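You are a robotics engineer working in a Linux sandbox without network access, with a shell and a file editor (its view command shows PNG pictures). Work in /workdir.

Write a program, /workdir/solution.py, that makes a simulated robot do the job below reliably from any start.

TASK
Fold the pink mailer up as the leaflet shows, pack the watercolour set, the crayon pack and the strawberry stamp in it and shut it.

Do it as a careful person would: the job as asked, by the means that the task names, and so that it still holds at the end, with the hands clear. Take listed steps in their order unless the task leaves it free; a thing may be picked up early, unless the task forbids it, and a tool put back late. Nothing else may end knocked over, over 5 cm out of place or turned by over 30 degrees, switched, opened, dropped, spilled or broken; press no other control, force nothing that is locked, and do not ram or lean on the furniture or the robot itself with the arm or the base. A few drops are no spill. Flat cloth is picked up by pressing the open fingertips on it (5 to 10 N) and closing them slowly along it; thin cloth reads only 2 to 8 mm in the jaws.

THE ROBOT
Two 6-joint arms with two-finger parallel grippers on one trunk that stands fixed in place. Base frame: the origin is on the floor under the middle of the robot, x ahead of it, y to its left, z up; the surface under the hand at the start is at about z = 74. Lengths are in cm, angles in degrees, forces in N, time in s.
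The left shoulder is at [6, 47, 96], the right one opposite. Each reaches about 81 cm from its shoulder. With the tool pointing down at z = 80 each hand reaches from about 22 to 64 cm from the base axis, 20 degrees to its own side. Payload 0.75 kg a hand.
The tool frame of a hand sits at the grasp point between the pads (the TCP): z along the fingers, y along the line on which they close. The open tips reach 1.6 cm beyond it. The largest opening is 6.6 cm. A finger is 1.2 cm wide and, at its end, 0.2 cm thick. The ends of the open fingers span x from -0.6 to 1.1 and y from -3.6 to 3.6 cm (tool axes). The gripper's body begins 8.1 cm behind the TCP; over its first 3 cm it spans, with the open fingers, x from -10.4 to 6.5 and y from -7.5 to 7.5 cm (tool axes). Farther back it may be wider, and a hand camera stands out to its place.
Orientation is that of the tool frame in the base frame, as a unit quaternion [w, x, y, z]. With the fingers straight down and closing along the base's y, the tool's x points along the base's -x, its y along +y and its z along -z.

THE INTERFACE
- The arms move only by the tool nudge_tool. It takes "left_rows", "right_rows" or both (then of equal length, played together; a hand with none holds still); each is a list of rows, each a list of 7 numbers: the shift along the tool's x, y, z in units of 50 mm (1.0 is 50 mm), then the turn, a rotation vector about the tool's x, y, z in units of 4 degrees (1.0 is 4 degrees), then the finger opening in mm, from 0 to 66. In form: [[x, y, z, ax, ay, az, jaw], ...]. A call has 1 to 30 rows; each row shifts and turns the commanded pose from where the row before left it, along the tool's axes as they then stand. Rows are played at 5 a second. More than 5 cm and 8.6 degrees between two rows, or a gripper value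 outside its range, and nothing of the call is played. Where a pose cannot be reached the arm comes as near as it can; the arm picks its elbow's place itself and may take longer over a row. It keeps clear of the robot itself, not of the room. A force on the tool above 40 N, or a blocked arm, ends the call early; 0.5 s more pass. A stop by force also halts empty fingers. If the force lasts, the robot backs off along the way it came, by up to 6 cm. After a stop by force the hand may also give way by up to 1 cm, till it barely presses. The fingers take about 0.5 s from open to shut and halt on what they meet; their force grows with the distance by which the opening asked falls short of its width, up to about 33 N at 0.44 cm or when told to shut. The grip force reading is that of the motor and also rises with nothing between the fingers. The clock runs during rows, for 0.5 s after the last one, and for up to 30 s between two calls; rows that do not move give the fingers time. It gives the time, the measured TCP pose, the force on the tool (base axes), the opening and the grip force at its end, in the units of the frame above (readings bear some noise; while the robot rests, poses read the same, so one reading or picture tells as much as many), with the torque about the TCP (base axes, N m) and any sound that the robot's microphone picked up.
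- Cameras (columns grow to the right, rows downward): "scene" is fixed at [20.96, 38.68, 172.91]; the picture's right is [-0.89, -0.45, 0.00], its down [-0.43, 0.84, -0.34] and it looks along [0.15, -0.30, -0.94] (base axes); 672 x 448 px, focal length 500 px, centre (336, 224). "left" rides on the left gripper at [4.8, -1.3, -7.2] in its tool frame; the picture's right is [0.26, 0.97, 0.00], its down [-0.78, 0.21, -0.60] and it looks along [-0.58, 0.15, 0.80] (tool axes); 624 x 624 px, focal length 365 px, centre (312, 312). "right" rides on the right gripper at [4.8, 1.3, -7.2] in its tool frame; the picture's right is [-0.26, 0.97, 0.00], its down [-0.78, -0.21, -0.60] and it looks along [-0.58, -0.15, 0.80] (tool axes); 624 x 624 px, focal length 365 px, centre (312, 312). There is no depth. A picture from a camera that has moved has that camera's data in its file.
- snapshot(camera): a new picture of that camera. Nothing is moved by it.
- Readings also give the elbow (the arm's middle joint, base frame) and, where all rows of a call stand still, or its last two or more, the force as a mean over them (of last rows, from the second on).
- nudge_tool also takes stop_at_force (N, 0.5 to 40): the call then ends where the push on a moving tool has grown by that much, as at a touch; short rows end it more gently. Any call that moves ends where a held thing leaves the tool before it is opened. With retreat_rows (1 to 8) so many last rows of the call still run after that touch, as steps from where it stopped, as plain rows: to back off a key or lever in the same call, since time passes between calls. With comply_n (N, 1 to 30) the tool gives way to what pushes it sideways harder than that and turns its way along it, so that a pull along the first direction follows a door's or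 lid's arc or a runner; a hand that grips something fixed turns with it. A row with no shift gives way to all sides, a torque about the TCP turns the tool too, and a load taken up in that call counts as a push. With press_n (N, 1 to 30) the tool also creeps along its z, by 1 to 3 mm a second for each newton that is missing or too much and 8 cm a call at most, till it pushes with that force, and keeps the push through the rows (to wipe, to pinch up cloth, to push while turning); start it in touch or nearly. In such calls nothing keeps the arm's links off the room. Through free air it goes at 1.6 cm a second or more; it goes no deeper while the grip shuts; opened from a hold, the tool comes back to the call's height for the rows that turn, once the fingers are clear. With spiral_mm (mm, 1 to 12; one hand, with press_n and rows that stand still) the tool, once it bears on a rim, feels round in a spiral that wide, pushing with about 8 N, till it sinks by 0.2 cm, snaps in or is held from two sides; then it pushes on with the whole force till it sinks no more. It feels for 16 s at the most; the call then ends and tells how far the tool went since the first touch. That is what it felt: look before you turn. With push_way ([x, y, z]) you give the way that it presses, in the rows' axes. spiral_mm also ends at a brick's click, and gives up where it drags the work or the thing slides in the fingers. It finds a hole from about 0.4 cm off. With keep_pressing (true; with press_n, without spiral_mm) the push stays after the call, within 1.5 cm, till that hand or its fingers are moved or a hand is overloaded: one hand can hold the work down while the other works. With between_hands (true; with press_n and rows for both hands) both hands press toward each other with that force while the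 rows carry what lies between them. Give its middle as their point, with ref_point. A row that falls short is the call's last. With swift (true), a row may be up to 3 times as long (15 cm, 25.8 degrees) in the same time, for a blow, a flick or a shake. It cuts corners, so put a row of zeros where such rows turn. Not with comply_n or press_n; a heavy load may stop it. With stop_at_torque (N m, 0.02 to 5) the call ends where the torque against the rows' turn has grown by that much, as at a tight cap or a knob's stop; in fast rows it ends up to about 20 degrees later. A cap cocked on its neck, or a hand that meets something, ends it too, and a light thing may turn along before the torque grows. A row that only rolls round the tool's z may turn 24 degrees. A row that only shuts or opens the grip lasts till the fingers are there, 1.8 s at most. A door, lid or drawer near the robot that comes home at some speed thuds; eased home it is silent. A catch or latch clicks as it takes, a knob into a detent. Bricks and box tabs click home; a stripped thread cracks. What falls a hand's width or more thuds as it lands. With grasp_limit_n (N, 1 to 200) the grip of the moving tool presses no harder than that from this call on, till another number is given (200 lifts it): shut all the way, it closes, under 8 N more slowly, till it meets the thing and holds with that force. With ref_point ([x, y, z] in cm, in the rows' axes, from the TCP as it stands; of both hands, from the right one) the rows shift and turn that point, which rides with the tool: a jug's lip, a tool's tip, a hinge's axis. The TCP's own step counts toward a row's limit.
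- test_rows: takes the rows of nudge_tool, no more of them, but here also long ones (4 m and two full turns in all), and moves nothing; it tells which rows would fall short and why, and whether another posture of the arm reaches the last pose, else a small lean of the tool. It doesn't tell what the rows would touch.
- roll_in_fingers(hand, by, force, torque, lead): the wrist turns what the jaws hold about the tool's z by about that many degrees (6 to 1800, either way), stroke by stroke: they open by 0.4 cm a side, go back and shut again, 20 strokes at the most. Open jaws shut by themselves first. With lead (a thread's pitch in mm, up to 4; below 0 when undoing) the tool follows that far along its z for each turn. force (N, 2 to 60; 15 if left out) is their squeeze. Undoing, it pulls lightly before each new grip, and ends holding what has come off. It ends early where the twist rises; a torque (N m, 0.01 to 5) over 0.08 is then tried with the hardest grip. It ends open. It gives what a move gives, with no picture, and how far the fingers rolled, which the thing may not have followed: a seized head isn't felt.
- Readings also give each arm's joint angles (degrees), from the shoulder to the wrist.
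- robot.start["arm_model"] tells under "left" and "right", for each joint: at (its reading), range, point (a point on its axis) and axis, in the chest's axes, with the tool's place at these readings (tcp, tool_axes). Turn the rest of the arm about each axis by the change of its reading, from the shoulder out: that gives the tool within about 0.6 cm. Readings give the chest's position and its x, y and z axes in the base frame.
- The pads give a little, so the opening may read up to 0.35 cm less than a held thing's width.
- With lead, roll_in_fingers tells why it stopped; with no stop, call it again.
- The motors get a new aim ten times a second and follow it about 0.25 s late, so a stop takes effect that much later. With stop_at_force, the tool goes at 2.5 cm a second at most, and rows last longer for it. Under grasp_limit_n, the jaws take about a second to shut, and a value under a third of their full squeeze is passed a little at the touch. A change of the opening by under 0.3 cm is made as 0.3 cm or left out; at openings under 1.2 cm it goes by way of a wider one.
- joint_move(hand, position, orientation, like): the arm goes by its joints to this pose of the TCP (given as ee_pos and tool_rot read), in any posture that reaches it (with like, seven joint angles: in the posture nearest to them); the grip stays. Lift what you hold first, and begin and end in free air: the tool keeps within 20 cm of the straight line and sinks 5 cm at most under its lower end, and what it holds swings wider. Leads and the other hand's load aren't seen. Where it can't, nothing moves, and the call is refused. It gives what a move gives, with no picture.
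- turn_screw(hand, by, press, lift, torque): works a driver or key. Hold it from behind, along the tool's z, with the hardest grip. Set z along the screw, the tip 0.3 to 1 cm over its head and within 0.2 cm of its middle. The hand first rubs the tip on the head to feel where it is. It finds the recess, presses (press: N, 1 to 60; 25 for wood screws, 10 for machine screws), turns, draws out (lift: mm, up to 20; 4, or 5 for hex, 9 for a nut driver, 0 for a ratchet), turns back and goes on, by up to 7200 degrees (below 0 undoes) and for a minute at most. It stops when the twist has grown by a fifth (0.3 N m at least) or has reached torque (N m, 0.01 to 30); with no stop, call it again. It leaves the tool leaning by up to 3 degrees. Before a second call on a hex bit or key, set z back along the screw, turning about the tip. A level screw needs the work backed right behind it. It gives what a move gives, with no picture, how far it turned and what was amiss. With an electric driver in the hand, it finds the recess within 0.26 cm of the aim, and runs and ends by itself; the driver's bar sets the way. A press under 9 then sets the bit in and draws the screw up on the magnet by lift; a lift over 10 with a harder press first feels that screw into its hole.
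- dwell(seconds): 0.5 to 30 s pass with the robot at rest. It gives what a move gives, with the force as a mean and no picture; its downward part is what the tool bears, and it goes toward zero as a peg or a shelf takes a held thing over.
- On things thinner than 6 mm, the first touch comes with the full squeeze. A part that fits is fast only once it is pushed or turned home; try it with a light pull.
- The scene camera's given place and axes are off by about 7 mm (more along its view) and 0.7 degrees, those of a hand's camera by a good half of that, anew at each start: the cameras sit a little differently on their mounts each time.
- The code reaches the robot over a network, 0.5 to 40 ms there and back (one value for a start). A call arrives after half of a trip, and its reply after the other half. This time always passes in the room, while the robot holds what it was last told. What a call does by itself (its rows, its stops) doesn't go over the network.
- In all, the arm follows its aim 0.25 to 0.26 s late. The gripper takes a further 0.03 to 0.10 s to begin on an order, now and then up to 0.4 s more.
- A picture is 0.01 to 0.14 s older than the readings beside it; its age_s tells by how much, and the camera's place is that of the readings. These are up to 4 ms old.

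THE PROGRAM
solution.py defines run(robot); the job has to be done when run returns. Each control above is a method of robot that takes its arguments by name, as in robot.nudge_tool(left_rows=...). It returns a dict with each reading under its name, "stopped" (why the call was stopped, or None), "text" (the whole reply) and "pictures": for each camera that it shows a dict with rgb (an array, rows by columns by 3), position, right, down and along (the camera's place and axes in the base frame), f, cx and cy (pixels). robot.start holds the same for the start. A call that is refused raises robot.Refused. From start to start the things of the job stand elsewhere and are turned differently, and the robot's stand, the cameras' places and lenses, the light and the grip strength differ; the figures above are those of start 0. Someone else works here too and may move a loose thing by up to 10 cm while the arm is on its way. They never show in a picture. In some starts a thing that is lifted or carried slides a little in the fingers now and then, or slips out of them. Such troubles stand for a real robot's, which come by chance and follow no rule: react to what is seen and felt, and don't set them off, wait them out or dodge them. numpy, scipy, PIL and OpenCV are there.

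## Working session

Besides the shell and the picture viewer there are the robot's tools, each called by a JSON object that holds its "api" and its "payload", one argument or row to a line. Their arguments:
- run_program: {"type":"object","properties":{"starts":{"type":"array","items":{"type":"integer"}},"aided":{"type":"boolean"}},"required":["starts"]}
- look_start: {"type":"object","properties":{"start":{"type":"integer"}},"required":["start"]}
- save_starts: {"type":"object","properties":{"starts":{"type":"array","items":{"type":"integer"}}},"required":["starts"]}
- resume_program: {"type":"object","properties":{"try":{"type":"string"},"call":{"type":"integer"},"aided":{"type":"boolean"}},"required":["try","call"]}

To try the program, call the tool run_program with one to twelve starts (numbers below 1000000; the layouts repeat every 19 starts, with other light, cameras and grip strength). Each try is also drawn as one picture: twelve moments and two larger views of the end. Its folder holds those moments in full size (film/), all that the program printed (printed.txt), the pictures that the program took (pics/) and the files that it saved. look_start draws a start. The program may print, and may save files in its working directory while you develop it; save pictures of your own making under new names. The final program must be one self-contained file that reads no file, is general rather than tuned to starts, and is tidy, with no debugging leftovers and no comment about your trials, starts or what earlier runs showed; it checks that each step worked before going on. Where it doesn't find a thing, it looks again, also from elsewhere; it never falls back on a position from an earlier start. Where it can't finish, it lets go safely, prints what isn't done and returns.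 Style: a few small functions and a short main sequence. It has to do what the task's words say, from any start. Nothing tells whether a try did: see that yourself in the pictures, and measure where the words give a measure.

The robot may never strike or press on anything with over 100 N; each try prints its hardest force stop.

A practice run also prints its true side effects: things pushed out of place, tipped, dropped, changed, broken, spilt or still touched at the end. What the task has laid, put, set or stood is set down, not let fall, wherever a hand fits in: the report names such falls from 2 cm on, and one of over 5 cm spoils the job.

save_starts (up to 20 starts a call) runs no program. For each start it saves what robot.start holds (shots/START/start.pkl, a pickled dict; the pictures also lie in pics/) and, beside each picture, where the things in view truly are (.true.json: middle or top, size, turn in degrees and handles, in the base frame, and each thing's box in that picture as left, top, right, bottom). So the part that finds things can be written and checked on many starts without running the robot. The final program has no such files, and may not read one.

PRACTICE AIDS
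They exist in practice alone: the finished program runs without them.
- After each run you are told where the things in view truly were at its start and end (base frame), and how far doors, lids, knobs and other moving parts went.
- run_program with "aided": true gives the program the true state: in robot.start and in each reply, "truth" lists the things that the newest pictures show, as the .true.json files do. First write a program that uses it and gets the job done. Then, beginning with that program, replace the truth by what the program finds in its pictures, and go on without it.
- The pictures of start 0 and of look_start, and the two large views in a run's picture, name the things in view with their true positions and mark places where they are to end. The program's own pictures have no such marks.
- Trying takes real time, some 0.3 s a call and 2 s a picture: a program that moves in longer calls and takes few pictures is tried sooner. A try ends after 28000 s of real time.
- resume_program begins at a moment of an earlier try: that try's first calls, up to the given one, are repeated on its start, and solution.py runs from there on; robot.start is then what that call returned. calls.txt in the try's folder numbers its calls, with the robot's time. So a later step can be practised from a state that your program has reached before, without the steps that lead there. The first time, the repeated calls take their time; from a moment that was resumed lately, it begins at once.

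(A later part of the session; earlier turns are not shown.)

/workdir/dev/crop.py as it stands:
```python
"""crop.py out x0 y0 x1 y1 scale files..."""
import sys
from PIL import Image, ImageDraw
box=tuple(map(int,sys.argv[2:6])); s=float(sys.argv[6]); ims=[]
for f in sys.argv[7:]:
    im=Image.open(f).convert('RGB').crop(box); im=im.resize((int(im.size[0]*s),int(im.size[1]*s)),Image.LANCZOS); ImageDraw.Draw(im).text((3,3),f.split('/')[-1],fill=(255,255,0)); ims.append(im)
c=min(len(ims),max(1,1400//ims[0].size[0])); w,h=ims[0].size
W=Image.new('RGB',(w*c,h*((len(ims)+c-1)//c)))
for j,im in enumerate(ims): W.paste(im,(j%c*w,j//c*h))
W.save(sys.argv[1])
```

{"api": "resume_program", "payload": {
  "try": "065_start5",
  "call": 351,
  "aided": true
}}

```text
start 5: the program ran to its end; ended at 1032 s after 23 calls; force stops 0; side effects: none; picture: runs/070_start5/film.png
truly, at the start (base frame, cm): pink mailer middle [31.0, 2.2, 74.1], turned -102.0 degrees; watercolour set middle [52.5, -29.1, 75.7], turned -86.0 degrees; pink mailer inside top [31.4, 2.2, 74.3], turned -102.0 degrees; crayon pack middle [43.7, -30.0, 75.7], turned -81.0 degrees; strawberry stamp middle [61.2, -28.2, 75.8], turned -79.0 degrees; pink mailer back wall middle [40.9, 0.1, 74.1], turned to -0.0 degrees (shut 90.0, open 0.0); pink mailer left outer wall middle [34.1, 16.2, 74.1], turned to 0.0 degrees (shut 90.0, open 0.0); pink mailer left back ear middle [43.6, 13.3, 74.1], turned to 0.0 degrees (shut 90.0, open 0.0); pink mailer front wall middle [21.2, 4.4, 74.1], turned to 0.0 degrees (shut 90.0, open 0.0); pink mailer left wall top middle [34.8, 19.8, 74.1], turned to 0.0 degrees (shut 90.0, open 0.0); pink mailer lid middle [50.5, -2.0, 74.1], turned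 to 0.0 degrees (shut 90.0, open 0.0); pink mailer right outer wall middle [28.0, -11.7, 74.1], turned to 0.0 degrees (shut 90.0, open 0.0); pink mailer right back ear middle [37.9, -13.1, 74.1], turned to 0.0 degrees (shut 90.0, open 0.0); pink mailer left front ear middle [24.2, 17.5, 74.1], turned to -0.0 degrees (shut 90.0, open 0.0); pink mailer left lid wing middle [53.2, 10.0, 74.1], turned to 0.0 degrees (shut 90.0, open 0.0); pink mailer left inner wall middle [35.6, 23.4, 74.1], turned to 0.0 degrees (shut 90.0, open 0.0)
truly, at the end (base frame, cm): watercolour set middle [52.5, -29.1, 75.7], turned -86.0 degrees; crayon pack middle [43.7, -30.0, 75.7], turned -81.0 degrees; strawberry stamp middle [61.2, -28.2, 75.8], turned -79.0 degrees; prize board middle [52.5, -29.1, 74.4], turned -84.0 degrees; pink mailer right wall top middle [39.9, -10.5, 81.0], turned to 85.6 degrees (shut 90.0, open 0.0); pink mailer left wall top middle [39.6, 10.6, 80.9], turned to 94.8 degrees (shut 90.0, open 0.0); pink mailer right outer wall middle [39.9, -10.8, 77.6], turned to 89.6 degrees (shut 90.0, open 0.0); pink mailer left outer wall middle [39.6, 10.9, 77.6], turned to 89.6 degrees (shut 90.0, open 0.0); pink mailer right inner wall middle [39.9, -10.1, 77.7], turned to 93.7 degrees (shut 90.0, open 0.0); pink mailer left lid wing middle [39.6, 9.8, 78.2], turned to 89.1 degrees (shut 90.0, open 0.0)
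truly, parts that move: pink mailer back wall turns from 90 (shut) to 0 (open) degrees: -0 at the start, -0 to 91.1 on the way, 91.1 at the end; pink mailer left outer wall turns from 90 (shut) to 0 (open) degrees: 0 at the start, 0 to 89.6 on the way, 89.6 at the end; pink mailer left back ear turns from 90 (shut) to 0 (open) degrees: 0 at the start, 0 to 0 on the way, 0 at the end; pink mailer front wall turns from 90 (shut) to 0 (open) degrees: 0 at the start, 0 to 90.1 on the way, 89.2 at the end; pink mailer left wall top turns from 90 (shut) to 0 (open) degrees: 0 at the start, 0 to 94.9 on the way, 94.8 at the end; pink mailer lid turns from 90 (shut) to 0 (open) degrees: 0 at the start, 0 to 90.9 on the way, 90.9 at the end; pink mailer right outer wall turns from 90 (shut) to 0 (open) degrees: 0 at the start, 0 to 89.6 on the way, 89.6 at the end; pink mailer right back ear turns from 90 (shut) to 0 (open) degrees: 0 at the start, 0 to 0 on the way, 0 at the end
[wrapped] #356 x=39.3 y=0.5 yaw=1 front=90 back=90 lid=12 tuck=115 Lw=86 Lo=90 Lt=95 Rw=94 Ro=90 Rt=86 Ri=94
  (1.5) r miss [-0.2 -0.1  0.4] 0deg F [12.  5.  2.] w 3.73
[over] #359 x=39.6 y=0.4 yaw=2 front=90 back=91 lid=45 tuck=116 Lfe=90 Lw=88 Lo=90 Lt=95 Li=84 Rw=94 Ro=90 Rt=86 Ri=94
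  (2.5) r miss [-0.1 -0.1  0.2] 1deg F [ 7.  4. -1.] w 3.76
[in] #362 x=40.1 y=0.3 yaw=2 front=90 lid=70 tuck=110 Lw=89 Lo=90 Lt=95 Li=84 Rw=94 Ro=90 Rt=86 Ri=94
  () r miss [-0.2 -0.2 -0.3] 1deg F [4. 3. 8.] w 3.86
[taken] #365 x=39.7 y=0.0 yaw=1 front=90 back=91 lid=74 tuck=102 Lw=89 Lo=90 Lt=95 Rfe=90 Rw=94 Ro=90 Rt=86 Ri=94
  () r miss [ 0.2 -0.1  0.1] 1deg F [-3. -1. -4.] w 6.57
[pressed] #369 front=89 back=91 lid=91 tuck=89 Lw=89 Lo=90 Lt=95 Rfe=90 Rw=94 Ro=90 Rt=86 Ri=94
  () r miss [-0.1 -0.4 -0.6] 1deg F [ 3.  2. 11.] w 6.57
[end] #372 front=89 Lw=89 Lo=90 Lt=95 Rfe=90 Rw=94 Ro=90 Rt=86 Ri=94
[end] #374 front=89 Lw=89 Lo=90 Lt=95 Rfe=90 Rw=94 Ro=90 Rt=86 Ri=94
```

```bash
cd /workdir; python3 dev/crop.py /tmp/m.png 230 160 450 360 2.5 $(ls runs/070_start5/pics/*scene.png | tail -1); python3 - <<'E'
import json,glob
for i in range(19):
    T=json.load(open(f'/workdir/shots/{i}/pics/000_scene.true.json'))
    T=T if isinstance(T,list) else T.get('things',T)
    out=[]
    for t in T:
        if t['name'] in('watercolour set','crayon pack','strawberry stamp','prize board','pink mailer'): out.append(f"{t['name'][:2]} {t['centre'][0]:.0f},{t['centre'][1]:.0f},{t['yaw']:.0f}")
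    print(i,' | '.join(sorted(out)))
E
```

```text
0 cr 53,-29,69 | pi 29,19,-97 | pr 45,-26,66 | st 37,-22,71 | wa 45,-26,64
1 cr 66,-29,98 | pi 38,15,-66 | pr 57,-30,95 | st 48,-30,100 | wa 57,-30,93
2 cr 42,-30,-70 | pi 32,14,-81 | pr 50,-27,-73 | st 58,-24,-68 | wa 50,-27,-75
3 cr 49,-41,52 | pi 30,6,-115 | pr 42,-35,49 | st 36,-29,54 | wa 42,-35,47
4 cr 39,-43,4 | pi 30,3,-62 | pr 39,-34,1 | st 39,-26,6 | wa 39,-34,-1
5 cr 44,-30,-81 | pi 31,2,-102 | st 61,-28,-79 | wa 52,-29,-86
6 cr 37,-23,-172 | pi 27,8,-105 | pr 38,-31,-175 | st 39,-40,-170 | wa 38,-31,-177
7 cr 32,-26,-76 | pi 30,14,-61 | pr 41,-25,-79 | st 49,-23,-74 | wa 41,-25,-81
8 cr 42,-24,143 | pi 28,5,-67 | pr 36,-31,140 | st 31,-38,145 | wa 36,-31,138
9 cr 41,-40,-24 | pi 28,14,-80 | pr 45,-32,-27 | st 49,-24,-22 | wa 45,-32,-29
10 cr 47,-24,166 | pi 26,6,-68 | pr 45,-33,163 | st 42,-41,168 | wa 45,-33,161
11 cr 51,-26,117 | pi 32,-2,-90 | pr 42,-29,114 | st 34,-33,119 | wa 42,-29,112
12 cr 43,-28,-71 | pi 35,18,-125 | st 60,-23,-69 | wa 51,-25,-76
13 cr 23,-32,-96 | pi 28,4,-68 | pr 32,-34,-99 | st 41,-35,-94 | wa 32,-34,-101
14 cr 30,-30,-85 | pi 29,3,-109 | pr 39,-29,-88 | st 48,-29,-83 | wa 39,-29,-90
15 cr 35,-26,-99 | pi 29,10,-115 | pr 44,-28,-102 | st 52,-30,-97 | wa 44,-28,-104
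16 cr 27,-26,-89 | pi 29,2,-76 | st 44,-27,-87 | wa 36,-27,-94
17 cr 48,-34,64 | pi 33,13,-81 | pr 40,-30,61 | st 32,-26,66 | wa 40,-30,59
18 cr 34,-30,-62 | pi 38,9,-54 | pr 42,-26,-65 | st 50,-22,-60 | wa 42,-26,-67
```

View /tmp/m.png

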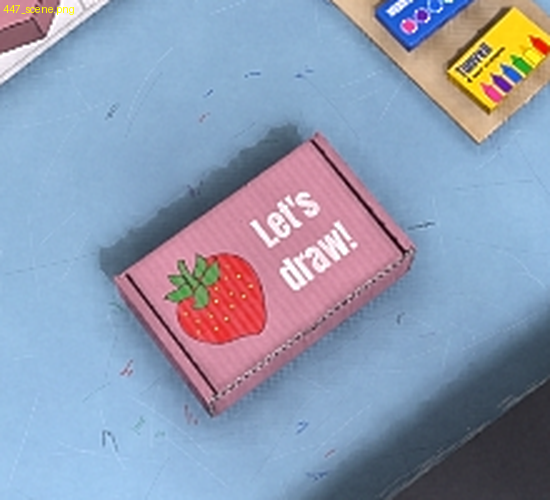

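```bash
cd /workdir; ls; ls src dev; wc -l src/*.py; cat build.sh
```

```text
__pycache__
build.sh
dev
last.sh
pics
runs
shots
solution.py
src
start0
dev:
all.py
clear.py
crop.py
devlib.py
dry.py
dryf.sh
e1.py
e10.py
e11.py
e12.py
e13.py
e14.py
e15.py
e16.py
e17.py
e18.py
e19.py
e2.py
e20.py
e21.py
e22.py
e23.py
e24.py
e25.py
e26.py
e27.py
e28.py
e29.py
e3.py
e4.py
e5.py
e6.py
e7.py
e8.py
e9.py
fit0.py
fit1.py
fit2.py
fitA.py
fitB.py
geo1.py
kin.py
lib0.py
maps.py
mont.py
ortho.py
search.py
st.py
t1.py

src:
a_head.py
b_arm.py
c_vision.py
d_setup.py
e_fold.py
g_shut.py
   73 src/a_head.py
  217 src/b_arm.py
  321 src/c_vision.py
   53 src/d_setup.py
  268 src/e_fold.py
   69 src/g_shut.py
 1001 total
#!/bin/bash
# usage: build.sh exp.py  (dev build)   |  build.sh final
cd /workdir
if [ "$1" = final ]; then cat src/*.py | grep -v '#DEV$' > solution.py; else cat src/*.py dev/devlib.py $1 > solution.py; fi
cat src/*.py dev/devlib.py > dev/all.py
python3 -m py_compile solution.py
```

```bash
cd /workdir; cat src/a_head.py src/b_arm.py
```

```text
"""Fold the pink mailer, pack the three things from the board in it and shut it.

Lengths are in cm and angles in degrees. The mailer's frame has its origin on the table under the middle of the
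bottom panel, u (first axis) toward the lid, v to the left and w up.
"""
import re
from contextlib import suppress
from typing import NamedTuple

import cv2
import numpy as np
from scipy.ndimage import map_coordinates
from scipy.optimize import least_squares
from scipy.spatial.transform import Rotation

X, Y, Z = np.eye(3)
SIDE = {"left": 1, "right": -1}
TABLE = 74.0


class Trouble(Exception):
    """A step did not work."""


def vec(*values):
    return np.array(values, float)


def unit(v):
    return np.asarray(v, float) / np.linalg.norm(v)


def sin(angle):
    return np.sin(np.radians(angle))


def cos(angle):
    return np.cos(np.radians(angle))


def wrap(angle, period=360.0):
    return (angle + period / 2) % period - period / 2


def rot(axis, angle):
    """Rotation matrix about a unit axis."""
    x, y, z = axis
    k = np.array([[0, -z, y], [z, 0, -x], [-y, x, 0]])
    return np.eye(3) + sin(angle) * k + (1 - cos(angle)) * k @ k


def from_rotvec(v):
    return Rotation.from_rotvec(v, degrees=True).as_matrix()


def to_rotvec(matrix):
    return Rotation.from_matrix(matrix).as_rotvec(degrees=True)


def axes(z, y):
    """Tool axes with the fingers along z, closing as nearly along y as possible."""
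    z = unit(z)
    y = unit(y - z * np.dot(y, z))
    return np.column_stack([np.cross(y, z), y, z])


def leaning(heading, lean):
    """The direction of fingers that lean this far from straight down, the tips leading toward `heading`."""
    return vec(cos(heading) * sin(lean), sin(heading) * sin(lean), -cos(lean))


def level(heading):
    return vec(cos(heading), sin(heading), 0)

# ---------------------------------------------------------------- arms

UPPER_ARM, ELBOW_BEND, FOREARM, WRIST_TO_TCP = 30.59, 11.23, 30.0, 19.98
WRIST_AXES = np.array([[0, 0, 1], [0, 1, 0], [-1, 0, 0.0]])
JOINT_LOW, JOINT_HIGH = vec(-60, -60, 20, -150, 8, -171), vec(120, 67, 160, 150, 122, 171)
STIFFNESS = vec(135, 135, 165, 40, 70, 40)  # of the joints, N m per radian
OPEN, SHUT = 66.0, 0.0


def forward(side, q):
    """TCP position and tool axes at these six joint angles."""
    turn = rot(Z, -side * q[0])
    p = vec(6, 47 * side, 96) + turn @ rot(Y, q[1] + ELBOW_BEND) @ Z * UPPER_ARM
    turn = turn @ rot(Y, q[1] + q[2] - 90)
    p = p + turn[:, 0] * FOREARM
    turn = turn @ rot(X, -side * q[3]) @ rot(Y, q[4]) @ rot(X, -side * q[5])
    return p + turn[:, 0] * WRIST_TO_TCP, turn @ WRIST_AXES


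def inverse(side, p, tool):
    """Joint angles for a TCP pose, or None where it is out of reach."""
    w = p - tool[:, 2] * WRIST_TO_TCP - vec(6, 47 * side, 96)
    d = np.linalg.norm(w)
    if not 10 < d < UPPER_ARM + FOREARM - 0.01:
        return None
    heading = np.degrees(np.arctan2(w[1], w[0]))
    shoulder = np.degrees(np.arctan2(np.hypot(w[0], w[1]), w[2])
                          - np.arccos((d * d + UPPER_ARM ** 2 - FOREARM ** 2) / (2 * d * UPPER_ARM)))
    elbow = 180 - np.degrees(np.arccos((UPPER_ARM ** 2 + FOREARM ** 2 - d * d) / (2 * UPPER_ARM * FOREARM)))
    m = (rot(Z, heading) @ rot(Y, shoulder + elbow - 90)).T @ tool @ WRIST_AXES.T
    roll, pitch, spin = np.degrees([np.arctan2(m[1, 0], -m[2, 0]), np.arccos(np.clip(m[0, 0], -1, 1)),
                                    np.arctan2(m[0, 1], m[0, 2])])
    return vec(-side * heading, shoulder - ELBOW_BEND, elbow + ELBOW_BEND, -side * roll, pitch, -side * spin)


def lag(side, q, way):
    """How far each joint stays behind its command, by weight and by friction, having last moved that way."""
    p, tool = forward(side, q)
    reach = np.linalg.norm((p - 14 * tool[:, 2])[:2] - (6, 47 * side))
    return vec(0.18, 0.0245 * reach, 0.55, 0.15, 0.25, 0.2) * way - vec(0, 0.031 * reach, 0.3, 0, 0, 0)


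def wind_up(side, q, push):
    """How far each joint's command has to lead for the fingertips to push with this force."""
    poses = [forward(side, q + step) for step in np.vstack([np.zeros(6), np.eye(6)])]
    tips = np.array([p + 1.6 * tool[:, 2] for p, tool in poses])
    return np.degrees(np.degrees((tips[1:] - tips[0]) / 100) @ push / STIFFNESS)


class Pose(NamedTuple):
    """A TCP position, tool axes, an opening in mm, and the force that the hand is to exert there."""
    p: np.ndarray
    tool: np.ndarray
    jaw: float
    push: np.ndarray = np.zeros(3)

    def shifted(self, way):
        return self._replace(p=self.p + way, push=np.zeros(3))

    def backed(self, distance):
        return self.shifted(-distance * self.tool[:, 2])

    def toward(self, other, share):
        p, jaw, push = (self[i] + (other[i] - self[i]) * share for i in (0, 2, 3))
        return Pose(p, self.tool @ from_rotvec(to_rotvec(self.tool.T @ other.tool) * share), jaw, push)

    def rows_to(self, other, step):
        return 1 + int(max(np.linalg.norm(other.p - self.p) / step, abs(other.jaw - self.jaw) / 16,
                           np.linalg.norm(to_rotvec(self.tool.T @ other.tool)) / 4,
                           np.linalg.norm((other.push - self.push) * (1, 1, 0.3))))


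class Arm:
    """One arm: its calibration, where it is meant to be and what it was last told."""

    def __init__(self, name, reading):
        self.name, self.side = name, SIDE[name]
        self.offset = np.zeros(6)  # true joint angles minus read ones
        self.mount = np.zeros(6)  # shift and turn of the camera on its mount
        self.sag = np.zeros(3)  # commanded place minus the one reached, apart from friction
        self.jaw = OPEN
        self.update(reading)
        self.restart()

    def restart(self):
        """Carry on from where the arm stands."""
        self.aim = self.drive = self.read.copy()
        self.push = np.zeros(3)
        self.trail = np.zeros(6)  # -1 to 1: the way each joint last moved
        self.told = forward(self.side, self.read + lag(self.side, self.read, 0))

    def update(self, reading):
        self.read = np.delete(reading[self.name + "_joint angles"], 2)
        self.width = reading[self.name + "_grip_width"]
        self.force = np.array(reading[self.name + "_force"])

    def pose(self):
        """Where the TCP truly is."""
        return forward(self.side, self.read + self.offset)

    def goal(self):
        """Where the TCP is meant to be."""
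        return Pose(*forward(self.side, self.aim + self.offset), self.jaw, self.push)

    def learn(self):
        self.sag = np.clip(self.sag + self.goal()[0] - self.pose()[0], -1, 1)

    def joints(self, p, tool):
        """The joint readings at which the TCP truly has this pose, or None."""
        q = inverse(self.side, p, tool)
        if q is None:
            return None
        q = q - self.offset
        return q if np.all((q > JOINT_LOW) & (q < JOINT_HIGH)) else None

    def row(self, q, jaw, push):
        """The row that takes the arm on to the joint readings q, with its friction made up for."""
        p, tool = forward(self.side, q)
        drive = inverse(self.side, p + self.sag, tool)
        drive = q if drive is None or np.abs(drive - q).max() > 20 else drive
        drive = drive + wind_up(self.side, q, push) if push.any() else drive
        self.trail = np.clip(self.trail + (drive - self.drive) / 0.25, -1, 1)
        self.aim, self.drive, self.jaw, self.push = q, drive, jaw, push
        p, tool = forward(self.side, drive + lag(self.side, drive, self.trail))
        p0, tool0 = self.told
        shift, swing = p - p0, to_rotvec(tool0.T @ tool)
        share = 1 / max(1, np.linalg.norm(shift) / 4.9, np.linalg.norm(swing) / 8.4)
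        self.told = p0 + shift * share, tool0 @ from_rotvec(swing * share)
        return [float(x) for x in (*tool0.T @ shift * share / 5, *swing * share / 4, jaw)]

    def reach(self, p, tool):
        q = self.joints(p, tool)
        if q is None:
            raise Trouble(f"the {self.name} hand can't reach {np.round(p, 1)}")
        return q

    def sweep(self, q, jaw):
        """Joint readings and openings, row by row, on the way to q by the joints."""
        poses = [forward(self.side, self.aim + (q - self.aim) * t) for t in np.linspace(0, 1, 13)]
        n = 12 * max(max(np.linalg.norm(b[0] - a[0]) / 2.8, np.linalg.norm(to_rotvec(a[1].T @ b[1])) / 6.0)
                     for a, b in zip(poses, poses[1:]))
        return [(self.aim + (q - self.aim) * t, jaw, np.zeros(3)) for t in np.linspace(0, 1, int(n) + 2)[1:]]


class Rig:
    """The robot with both arms and the scene camera's calibration."""

    def __init__(self, robot):
        self.robot = robot
        self.left, self.right = self.arms = [Arm(name, robot.start) for name in SIDE]
        self.scene_mount = np.zeros(6)
        self.align()

    def other(self, arm):
        return self.right if arm is self.left else self.left

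    def play(self, tracks, carrying=False, **options):
        """Play {arm: track} together. Card that gives way in the jaws ends a call too; then the rest is played anew."""
        n, done = max(len(track) for track in tracks.values()), 0
        tracks = {arm: track + track[-1:] * (n - len(track)) for arm, track in tracks.items()}
        while done < n:
            rows = {f"{arm.name}_rows": [arm.row(*step) for step in track[done:done + 30]] for arm, track in tracks.items()}
            self.update(self.robot.nudge_tool(**rows, **options))
            stop = self.reply["stopped"] or ("out of reach" in self.reply["text"] and "a hand fell short")
            if not stop:
                done += 30
                continue
            print("STOP", stop[:90])  #DEV
            tracks = {arm: tracks.get(arm) or [(arm.aim, arm.jaw, arm.push)] * n for arm in self.arms}
            self.align()
            if carrying or "held thing" not in stop:
                raise Trouble(stop)
            done += max(int(re.search(r"row (\d+)", stop)[1]) - 1, 1)

    def update(self, reply):
        self.reply = reply
        for arm in self.arms:
            arm.update(reply)

    def move(self, paths, step=1.0, **options):
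        """Take each arm of {arm: poses} along straight lines through its poses, all in step."""
        tracks, last = {arm: [] for arm in paths}, {arm: arm.goal() for arm in paths}
        for stage in zip(*paths.values()):
            n = max(last[arm].rows_to(pose, step) for arm, pose in zip(paths, stage))
            for arm, pose in zip(paths, stage):
                between = [last[arm].toward(pose, share) for share in np.arange(1, n + 1) / n]
                tracks[arm] += [(arm.reach(p, tool), jaw, push) for p, tool, jaw, push in between]
                last[arm] = pose
        for arm, track in tracks.items():
            if np.abs(np.diff([arm.aim] + [row[0] for row in track], axis=0)).max() > 40:
                raise Trouble(f"the {arm.name} wrist would have to flip")
        self.play(tracks, **options)

    def approach(self, paths, step=1.5):
        """Go by the joints to the first pose and on through the others, in free air; learn where the hands rest."""
        for arm in paths:
            arm.sag = np.zeros(3)
        self.play({arm: arm.sweep(arm.reach(*poses[0][:2]), poses[0].jaw) for arm, poses in paths.items()})
        self.move({arm: poses[1:] for arm, poses in paths.items()}, step)
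        for arm in paths:
            arm.learn()

    def wait(self, seconds):
        self.update(self.robot.dwell(seconds=seconds))

    def align(self):
        """Name the hands' present poses outright, so that later rows add to a command that is known."""
        for arm in self.arms:
            arm.restart()
        for arm in self.arms:
            p, tool = arm.told
            with suppress(self.robot.Refused):
                self.update(self.robot.joint_move(
                    hand=arm.name, position=p.tolist(), like=np.insert(arm.read, 2, 0).tolist(),
                    orientation=np.roll(Rotation.from_matrix(tool).as_quat(), 1).tolist()))
                print("  aligned", arm.name, (forward(arm.side, arm.read)[0] - forward(arm.side, arm.aim)[0]).round(1), self.reply["time_s"], self.reply["stopped"])  #DEV
```

```bash
cd /workdir; cat src/c_vision.py src/d_setup.py
```

```text
# ---------------------------------------------------------------- the mailer's shape

CARD = 0.3  # thickness
HALF_DEPTH, HALF_WIDTH, HEIGHT = 6.65, 10.83, 6.8


def mirrored(half):
    return half + [(u, -v) for u, v in reversed(half)]


def panel_table():
    """name: (parent, point on its crease, crease axis for folding up, outline in the flat blank)."""
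    panels = {
        "base": (None, (0, 0), X, mirrored([(-6.65, 10.83), (6.65, 10.83)])),
        "front": ("base", (-6.65, 0), Y, mirrored([(-13.3, 1.2), (-13.3, 10.5), (-6.65, 10.5)]) + [(-12.4, 0)]),
        "back": ("base", (6.65, 0), -Y, mirrored([(6.65, 10.5), (13.45, 10.5)])),
        "lid": ("back", (13.45, 0), -Y, mirrored([(13.45, 9.7), (26.15, 9.7)])),
        "tuck": ("lid", (26.15, 0), -Y, mirrored([(26.15, 9.23), (30.5, 9.23), (31.9, 8.65), (32.5, 7.27)])),
    }
    ear = [(6.85, 10.5), (6.9, 16.65), (11.77, 16.65), (13.07, 14.1), (13.25, 10.5)]
    wing = [(13.6, 9.7), (14.5, 11.97), (15.95, 13.5), (17.8, 14.8), (19.3, 15.53), (23.7, 15.53), (25.7, 9.7)]
    for s in (1, -1):
        for name, parent, v, outline in (
                ("front ear", "front", 10.5, [(-u, v) for u, v in ear]),
                ("back ear", "back", 10.5, ear),
                ("wing", "lid", 9.7, wing),
                ("outer", "base", 10.83, [(-6.7, 10.83), (-6.7, 17.65), (6.7, 17.65), (6.7, 10.83)]),
                ("top", ("outer", s), 17.65, [(-6.4, 17.65), (-6.4, 18.34), (6.4, 18.34), (6.4, 17.65)]),
                ("inner", ("top", s), 18.34, [(-6.35, 18.34), (-6.1, 24.87), (6.1, 24.87), (6.35, 18.34)])):
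            panels[name, s] = (parent, (0, s * v), s * X, [(a, s * b) for a, b in outline])
    return {name: (parent, vec(*point, CARD / 2), axis, np.array([(u, v, CARD / 2) for u, v in outline]))
            for name, (parent, point, axis, outline) in panels.items()}


PANELS = panel_table()
SLOTS = [np.array([(u + a, v + b, CARD / 2) for a, b in ((-1.35, -0.2), (1.35, -0.2), (1.35, 0.2), (-1.35, 0.2))])
         for u in (-3.4, 3.4) for v in (-10.14, 10.14)]


class Mailer:
    """Where the mailer lies and how far each crease is folded."""

    def __init__(self, x, y, yaw):
        self.state = {"x": x, "y": y, "yaw": yaw, **{name: 0.0 for name in PANELS}}

    def but(self, changes):
        """The same mailer with some entries of its state changed."""
        other = Mailer(0, 0, 0)
        other.state = {**self.state, **changes}
        return other

    def frame(self):
        return vec(self.state["x"], self.state["y"], TABLE), rot(Z, self.state["yaw"])

    def placements(self):
        """name: (turn, shift) that take a panel from the flat blank to the base frame."""
        origin, turn = self.frame()
        placed = {None: (turn, origin)}
        for name, (parent, point, axis, _) in PANELS.items():
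            turn, shift = placed[parent]
            fold = turn @ rot(axis, self.state[name])
            placed[name] = fold, shift + turn @ point - fold @ point
        return placed

    def touch(self, point, z, y, jaw=SHUT, finger=0, push=(0, 0, 0)):
        """The pose with a fingertip (1 or -1 along y; 0: their middle) resting on a point; all in the mailer's frame."""
        origin, turn = self.frame()
        tool = turn @ axes(z, y)
        tip = tool @ vec(0.25, finger * jaw / 20, 1.6) - Z * (np.abs(tool[2, :2]) @ (0.6, 0.2))
        return Pose(origin + turn @ point - tip, tool, jaw, turn @ push)

    def pinch(self, name, point, z, y, jaw=SHUT):
        """The pose with the TCP at a point (u, v) of a panel; point and tool axes are given as in the flat blank."""
        turn, shift = self.placements()[name]
        return Pose(shift + turn @ vec(*point, CARD / 2), turn @ axes(z, y), jaw)

    def outlines(self):
        """The corners of the panels, then those of the slots."""
        placed = self.placements()
        shapes = [(name, panel[3]) for name, panel in PANELS.items()] + [("base", slot) for slot in SLOTS]
        return [outline @ placed[name][0].T + placed[name][1] for name, outline in shapes]

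    def edge_points(self):
        corners = np.vstack(self.outlines())
        return corners[EDGE_FROM] + (corners[EDGE_TO] - corners[EDGE_FROM]) * EDGE_SHARE[:, None]


def edge_samples(spacing=0.6):
    """For points spread along all edges: the corners they lie between and how far along."""
    samples, first = [], 0
    for outline in Mailer(0, 0, 0).outlines():
        for i, j in zip(range(len(outline)), np.roll(range(len(outline)), -1)):
            n = int(np.linalg.norm(outline[j] - outline[i]) / spacing)
            samples += [(first + i, first + j, (k + 0.5) / n) for k in range(n if n > 1 else 0)]
        first += len(outline)
    return (np.array(column) for column in zip(*samples))


EDGE_FROM, EDGE_TO, EDGE_SHARE = edge_samples()


# ---------------------------------------------------------------- pictures

CAMERA_PLACE = vec(4.82, -1.27, -7.22)  # of the left hand, in its tool frame; the right one is mirrored
CAMERA_AXES = axes(vec(-0.578, 0.152, 0.802), vec(-0.775, 0.204, -0.597))


class View:
    """A picture, and the calibrated camera that took it."""

    def __init__(self, rig, arm=None):
        name = arm.name if arm else "scene"
        reply = rig.robot.snapshot(camera=name)
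        picture = reply["pictures"][name]
        rig.truth = reply.get("truth")  #DEV
        self.rig, self.arm, self.rgb, self.f = rig, arm, picture["rgb"], picture["f"]
        self.centre = vec(picture["cx"], picture["cy"]) - 0.5
        self.given = np.array(picture["position"]), axes(picture["along"], np.array(picture["down"]))
        self.read = arm.read.copy() if arm else None
        self.aim()

    def aim(self):
        """Work out the camera's true place and axes from the present calibration."""
        if self.arm:
            mirror = vec(1, self.arm.side, 1)
            p, tool = forward(self.arm.side, self.read + self.arm.offset)
            self.place = p + tool @ (CAMERA_PLACE * mirror + self.arm.mount[:3])
            self.axes = tool @ from_rotvec(self.arm.mount[3:]) @ (
                CAMERA_AXES * mirror[:, None] * vec(self.arm.side, 1, 1))
        else:
            self.place = self.given[0] + self.rig.scene_mount[:3]
            self.axes = from_rotvec(self.rig.scene_mount[3:]) @ self.given[1]

    def depth(self, points):
        return (points - self.place) @ self.axes[:, 2]

    def project(self, points):
        seen = (points - self.place) @ self.axes
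        return seen[..., :2] / np.maximum(seen[..., 2:], 0.5) * self.f + self.centre

    def colours(self):
        """How pink each pixel is (below 0: the blue table), and whether it shows something other than the robot."""
        r, g, b = cv2.split(cv2.GaussianBlur(self.rgb.astype(np.float32), (0, 0), 0.8))
        pink = np.minimum(r - g, r + b - 2 * g + 10) / (r + g + b + 60)
        return pink, (r + g + b > 330) | (b - r > 0.09 * (r + g + b) + 12) | (pink > 0.075) & (r - g > 20)

    def votes(self):
        """1 where the picture is pink, 0 on the robot and -1 elsewhere."""
        pink, clear = self.colours()
        return np.where(pink > 0.04, 1, -1).astype(np.float32) * clear

    def plan(self, image, height, middle, reach, scale):
        """An image of this view as seen from above on a level plane: rows along x, columns along y."""
        ticks = np.arange(-reach * scale, reach * scale + 1) / scale
        x, y = np.meshgrid(ticks + middle[0], ticks + middle[1], indexing="ij")
        points = np.stack([x, y, np.full_like(x, height)], -1)
        pixels = np.where(self.depth(points)[..., None] > 1, self.project(points), -9).astype(np.float32)
        return cv2.remap(image, pixels[..., 0], pixels[..., 1], cv2.INTER_LINEAR)

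    def silhouette(self, mailer):
        mask = np.zeros(self.rgb.shape[:2], np.uint8)
        for i, outline in enumerate(mailer.outlines()):
            if self.depth(outline).min() > 0.5 or i < len(PANELS):
                corners = np.clip(self.project(in_front(outline, self)), -3e3, 3e3)
                if len(corners) > 2 and (i < len(PANELS) or not mailer.state["front"]):
                    cv2.fillPoly(mask, [np.round(corners * 8).astype(np.int32)], int(i < len(PANELS)), shift=3)
        return mask


def in_front(outline, view, near=2.0):
    """The part of a polygon that lies in front of the camera."""
    kept, depth = [], view.depth(outline) - near
    for a, b, da, db in zip(outline, np.roll(outline, -1, 0), depth, np.roll(depth, -1)):
        if da > 0:
            kept.append(a)
        if da * db < 0:
            kept.append(a + (b - a) * da / (da - db))
    return np.reshape(kept, (-1, 3))


def sample(image, pixels):
    return map_coordinates(image, [pixels[..., 1], pixels[..., 0]], order=1, output=np.float32)


def match_edges(view, mailer, reach):
    """Seek the mailer's outline within `reach` pixels of where it is expected: (samples, pixels, normals)."""
    corners, points = np.vstack(mailer.outlines()), mailer.edge_points()
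    pixels = view.project(points)
    along = view.project(points + (corners[EDGE_TO] - corners[EDGE_FROM]) * 0.01) - pixels
    normals = along[:, ::-1] * vec(1, -1) / (np.linalg.norm(along, axis=1, keepdims=True) + 1e-9)
    mask = view.silhouette(mailer)
    sides = sample(mask, pixels - 2 * normals) - sample(mask, pixels + 2 * normals)
    inside = np.all((pixels > 4) & (pixels < np.array(mask.shape[::-1]) - 5), axis=1)
    index = np.flatnonzero((np.abs(sides) > 0.7) & inside & (view.depth(points) > 3))
    normals = normals[index] * np.sign(sides[index])[:, None]
    steps = np.arange(-reach - 4, reach + 5)
    lines = pixels[index, None] + normals[:, None] * steps[:, None]
    pink, clear = (sample(image, lines) for image in view.colours())
    fits = (pink[:, 1:-7] > 0.045) & (clear[:, 1:-7] > 0.9) & (
        (pink[:, 7:-1] < 0.02) & (clear[:, 7:-1] > 0.9) | (pink[:, 6:-2] < 0.0) & (clear[:, 6:-2] > 0.9))
    drop = (pink[:, 2:-6] + pink[:, 3:-5] - pink[:, 5:-3] - pink[:, 6:-2]) / 2
    score = drop * fits / (1 + (steps[4:-4] / reach) ** 2)
    best, rows = np.clip(score.argmax(1), 1, 2 * reach - 1), np.arange(len(index))
    before, at, after = (np.maximum(drop[rows, best + k], 0) for k in (-1, 0, 1))
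    shift = steps[4:-4][best] + (after - before) / (before + at + after + 1e-9)
    found = score.max(1) > 0.03
    return index[found], (pixels[index] + normals * shift[:, None])[found], normals[found]


def fit_edges(views, mailer, start, spread, apply, reaches, extra=lambda: ()):
    """Adjust values, which `apply` puts into effect, till the outline matches. Gives the pixel errors left."""
    values = start
    for reach in reaches:
        apply(values)
        matches = [match_edges(view, mailer, reach) for view in views]

        def errors(trial):
            apply(trial)
            points = mailer.edge_points()
            return np.concatenate([((view.project(points[index]) - pixels) * normals).sum(1)
                                   for view, (index, pixels, normals) in zip(views, matches)])

        def cost(trial):
            e = errors(trial) / max(reach / 5, 1)
            return np.r_[np.sign(e) * np.sqrt(np.log1p(e * e)), (trial - start) / spread * 2, extra()]

        values = least_squares(cost, values, x_scale=spread, max_nfev=8).x
    return errors(values)


def fit_mailer(views, mailer, spread, reaches=(30, 18, 10, 6, 4)):
    """Refine those entries of the mailer's state that `spread` names, each uncertain by about that much."""
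    def apply(values):
        mailer.state.update(zip(spread, values))

    start = vec(*(mailer.state[name] for name in spread))
    return fit_edges(views, mailer, start, vec(*spread.values()), apply, reaches)


def scan(views, mailer, name, angles):
    """Set a crease to that one of the angles at which the mailer covers the most pink and the least else."""
    votes = [view.votes() for view in views]
    mailer.state[name] = max(angles, key=lambda angle: sum(
        (view.silhouette(mailer.but({name: angle})) * vote).sum() for view, vote in zip(views, votes)))


def seek(view, mailer, reach=80):
    """If the mailer's silhouette covers clearly more pink when shifted or turned, put it there."""
    votes, middle = np.pad(view.votes(), reach), mailer.frame()[0] + 4 * Z
    pixels_per_cm = (view.project(middle + np.array([X, Y])) - view.project(middle)).T
    shape = view.silhouette(mailer)
    best = (shape * view.votes()).sum() + 0.15 * shape.sum(), {}
    for yaw in mailer.state["yaw"] + np.arange(-60, 61, 6):
        shape = view.silhouette(mailer.but({"yaw": yaw})).astype(np.float32)
        _, score, _, pixel = cv2.minMaxLoc(cv2.matchTemplate(votes, shape, cv2.TM_CCORR))
        if score > best[0]:
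            x, y = middle[:2] + np.linalg.solve(pixels_per_cm, vec(*pixel) - reach)
            best = score, {"x": x, "y": y, "yaw": yaw}
    if best[1]: print("MOVED", best, [mailer.state[k] for k in ("x", "y", "yaw")])  #DEV
    mailer.state.update(best[1])


def find_blank(view):
    """Match the flat blank's shape against the pink in the scene picture."""
    scale, middle, reach = 2, (38, 5), 70
    pink, clear = view.colours()
    votes = view.plan(np.where(pink > 0.05, 1, -1).astype(np.float32) * clear, TABLE, middle, reach, scale)
    best = (0, None)
    for yaw in range(-180, 180, 3):
        shape = np.zeros((72 * scale + 1,) * 2, np.float32)
        for outline in Mailer(36, 36, yaw).outlines()[:len(PANELS)]:
            cv2.fillPoly(shape, [np.round(outline[:, 1::-1] * scale).astype(np.int32)], 1)
        shape = 2 * shape - cv2.dilate(shape, np.ones((9, 9)))
        _, score, _, (column, row) = cv2.minMaxLoc(cv2.matchTemplate(votes, shape, cv2.TM_CCORR))
        if score > best[0]:
            best = score, Mailer(middle[0] - reach + row / scale + 36, middle[1] - reach + column / scale + 36, yaw)
    return best[1] if best[0] > 600 * scale ** 2 else None


FINGERTIPS = np.array([[0.82, -3.3, 1.6], [0.82, 3.3, 1.6]])  # the corners next to the camera, with open jaws


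def find_fingertips(views):
    """The pixels of both fingertips: the fingers are what stays dark in all of one hand's pictures."""
    dark = cv2.GaussianBlur(np.max([view.rgb for view in views], axis=(0, 3)), (0, 0), 0.8) < 120
    rows, columns = np.nonzero(dark)
    pixels, side, found = np.c_[columns, rows].astype(float), views[0].arm.side, []
    for tip, way in zip(expected_fingertips(views[0])[::side], (vec(0.7 * side, -0.7), vec(-0.15 * side, -1))):
        near = pixels[np.linalg.norm(pixels - tip, axis=1) < 70]
        found.append(near[np.argsort(near @ way)[-3:]].mean(0) + way if len(near) > 3 else tip)
    return np.array(found[::side])


def expected_fingertips(view):
    p, tool = forward(view.arm.side, view.read + view.arm.offset)
    return view.project(p + FINGERTIPS @ tool.T)


def calibrate(rig, mailer, views):
    """Fit the joints' offsets, the cameras' mounts and the blank's place to pictures of the flat blank."""
    own = [[view for view in views if view.arm is arm] for arm in rig.arms]
    tips = [find_fingertips(group) for group in own]

    def apply(values):
        mailer.state.update(zip(("x", "y", "yaw"), values))
        (rig.scene_mount, rig.left.offset, rig.left.mount, rig.right.offset,
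         rig.right.mount) = values[3:].reshape(5, 6).copy()
        for view in views:
            view.aim()

    def tip_errors():
        return np.ravel([expected_fingertips(group[0]) - pixels for group, pixels in zip(own, tips)]) * 1.5

    start = np.r_[[mailer.state[name] for name in ("x", "y", "yaw")], np.zeros(30)]
    spread = np.r_[3, 3, 3, [0.7] * 6, [0.8, 0.6, 0.6, 3, 2, 4, *[0.35] * 6] * 2]
    errors = fit_edges(views, mailer, start, spread, apply, (70, 50, 35, 20, 10, 6, 4), tip_errors)
    print("calib", len(errors), np.median(np.abs(errors)).round(2), np.mean(np.abs(errors) < 1.5).round(2), "tips", (tip_errors() / 1.5).round(1), [round(mailer.state[k], 2) for k in ("x", "y", "yaw")])  #DEV
    print(" scene", rig.scene_mount.round(2), "\n", *[(a.offset.round(2), a.mount.round(2)) for a in rig.arms])  #DEV
    return len(errors) > 600 and np.median(np.abs(errors)) < 1.0


# ---------------------------------------------------------------- getting ready

PARKED = vec(8, 12, 78, 0, 90, 8)  # joint readings with the hand up and out of the scene camera's way


def park(rig, *arms):
    rig.play({arm: arm.sweep(PARKED, arm.jaw) for arm in arms or rig.arms})


def viewpoint(arm, target, heading, lean, facing, distance):
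    """Joint readings at which the hand's camera, turned toward `facing`, looks at the target; or None."""
    tool = axes(leaning(heading, lean), rot(Z, facing) @ Y)
    mirror = vec(1, arm.side, 1)
    p = target - tool @ (CAMERA_AXES[:, 2] * mirror * distance + CAMERA_PLACE * mirror)
    return arm.joints(p, tool) if p[2] > TABLE + 8 and min(p[0], p[0] - 14 * tool[0, 2]) > 30 else None


def survey(rig, arm, mailer, count=7):
    """Pictures of the flat blank from postures that differ as much as possible."""
    origin, turn = mailer.frame()
    target = origin + turn @ vec(6, 0, 0)
    options = [viewpoint(arm, target, heading, lean, facing, distance)
               for heading in range(0, 360, 45) for lean in (10, 25, 40) for facing in range(0, 360, 30)
               for distance in (24, 30, 36)]
    options = np.array([q for q in options if q is not None and abs(q[3]) < 60 and 30 < q[4] and abs(q[5]) < 150
                        and (forward(arm.side, q)[1] @ CAMERA_AXES[:, 2])[2] < -0.75 and forward(arm.side, q)[0][0] < 50])
    weight = vec(2, 1, 1, 1.5, 1, 0.5)
    chosen = [options[np.argmin(np.abs((options - options.mean(0)) * weight).sum(1))]]
    while len(chosen) < count:
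        chosen.append(options[np.argmax(np.min([np.linalg.norm((options - q) * weight, axis=1) for q in chosen], 0))])
    views = []
    for q in sorted(chosen, key=lambda q: q[5]):
        rig.play({arm: arm.sweep(q, OPEN)})
        views.append(View(rig, arm))
    park(rig, arm)
    return views


def get_ready(rig):
    """Find the blank and calibrate arms and cameras on it."""
    park(rig)
    scene = View(rig)
    mailer = find_blank(scene)
    if mailer is None:
        raise Trouble("the flat mailer isn't in view")
    fit_mailer([scene], mailer, {"x": 2, "y": 2, "yaw": 3}, (8, 4))
    views = [scene] + survey(rig, rig.left, mailer) + survey(rig, rig.right, mailer)
    rig.views = views  #DEV
    if not calibrate(rig, mailer, views):
        raise Trouble("the cameras' pictures don't agree")
    return mailer
```

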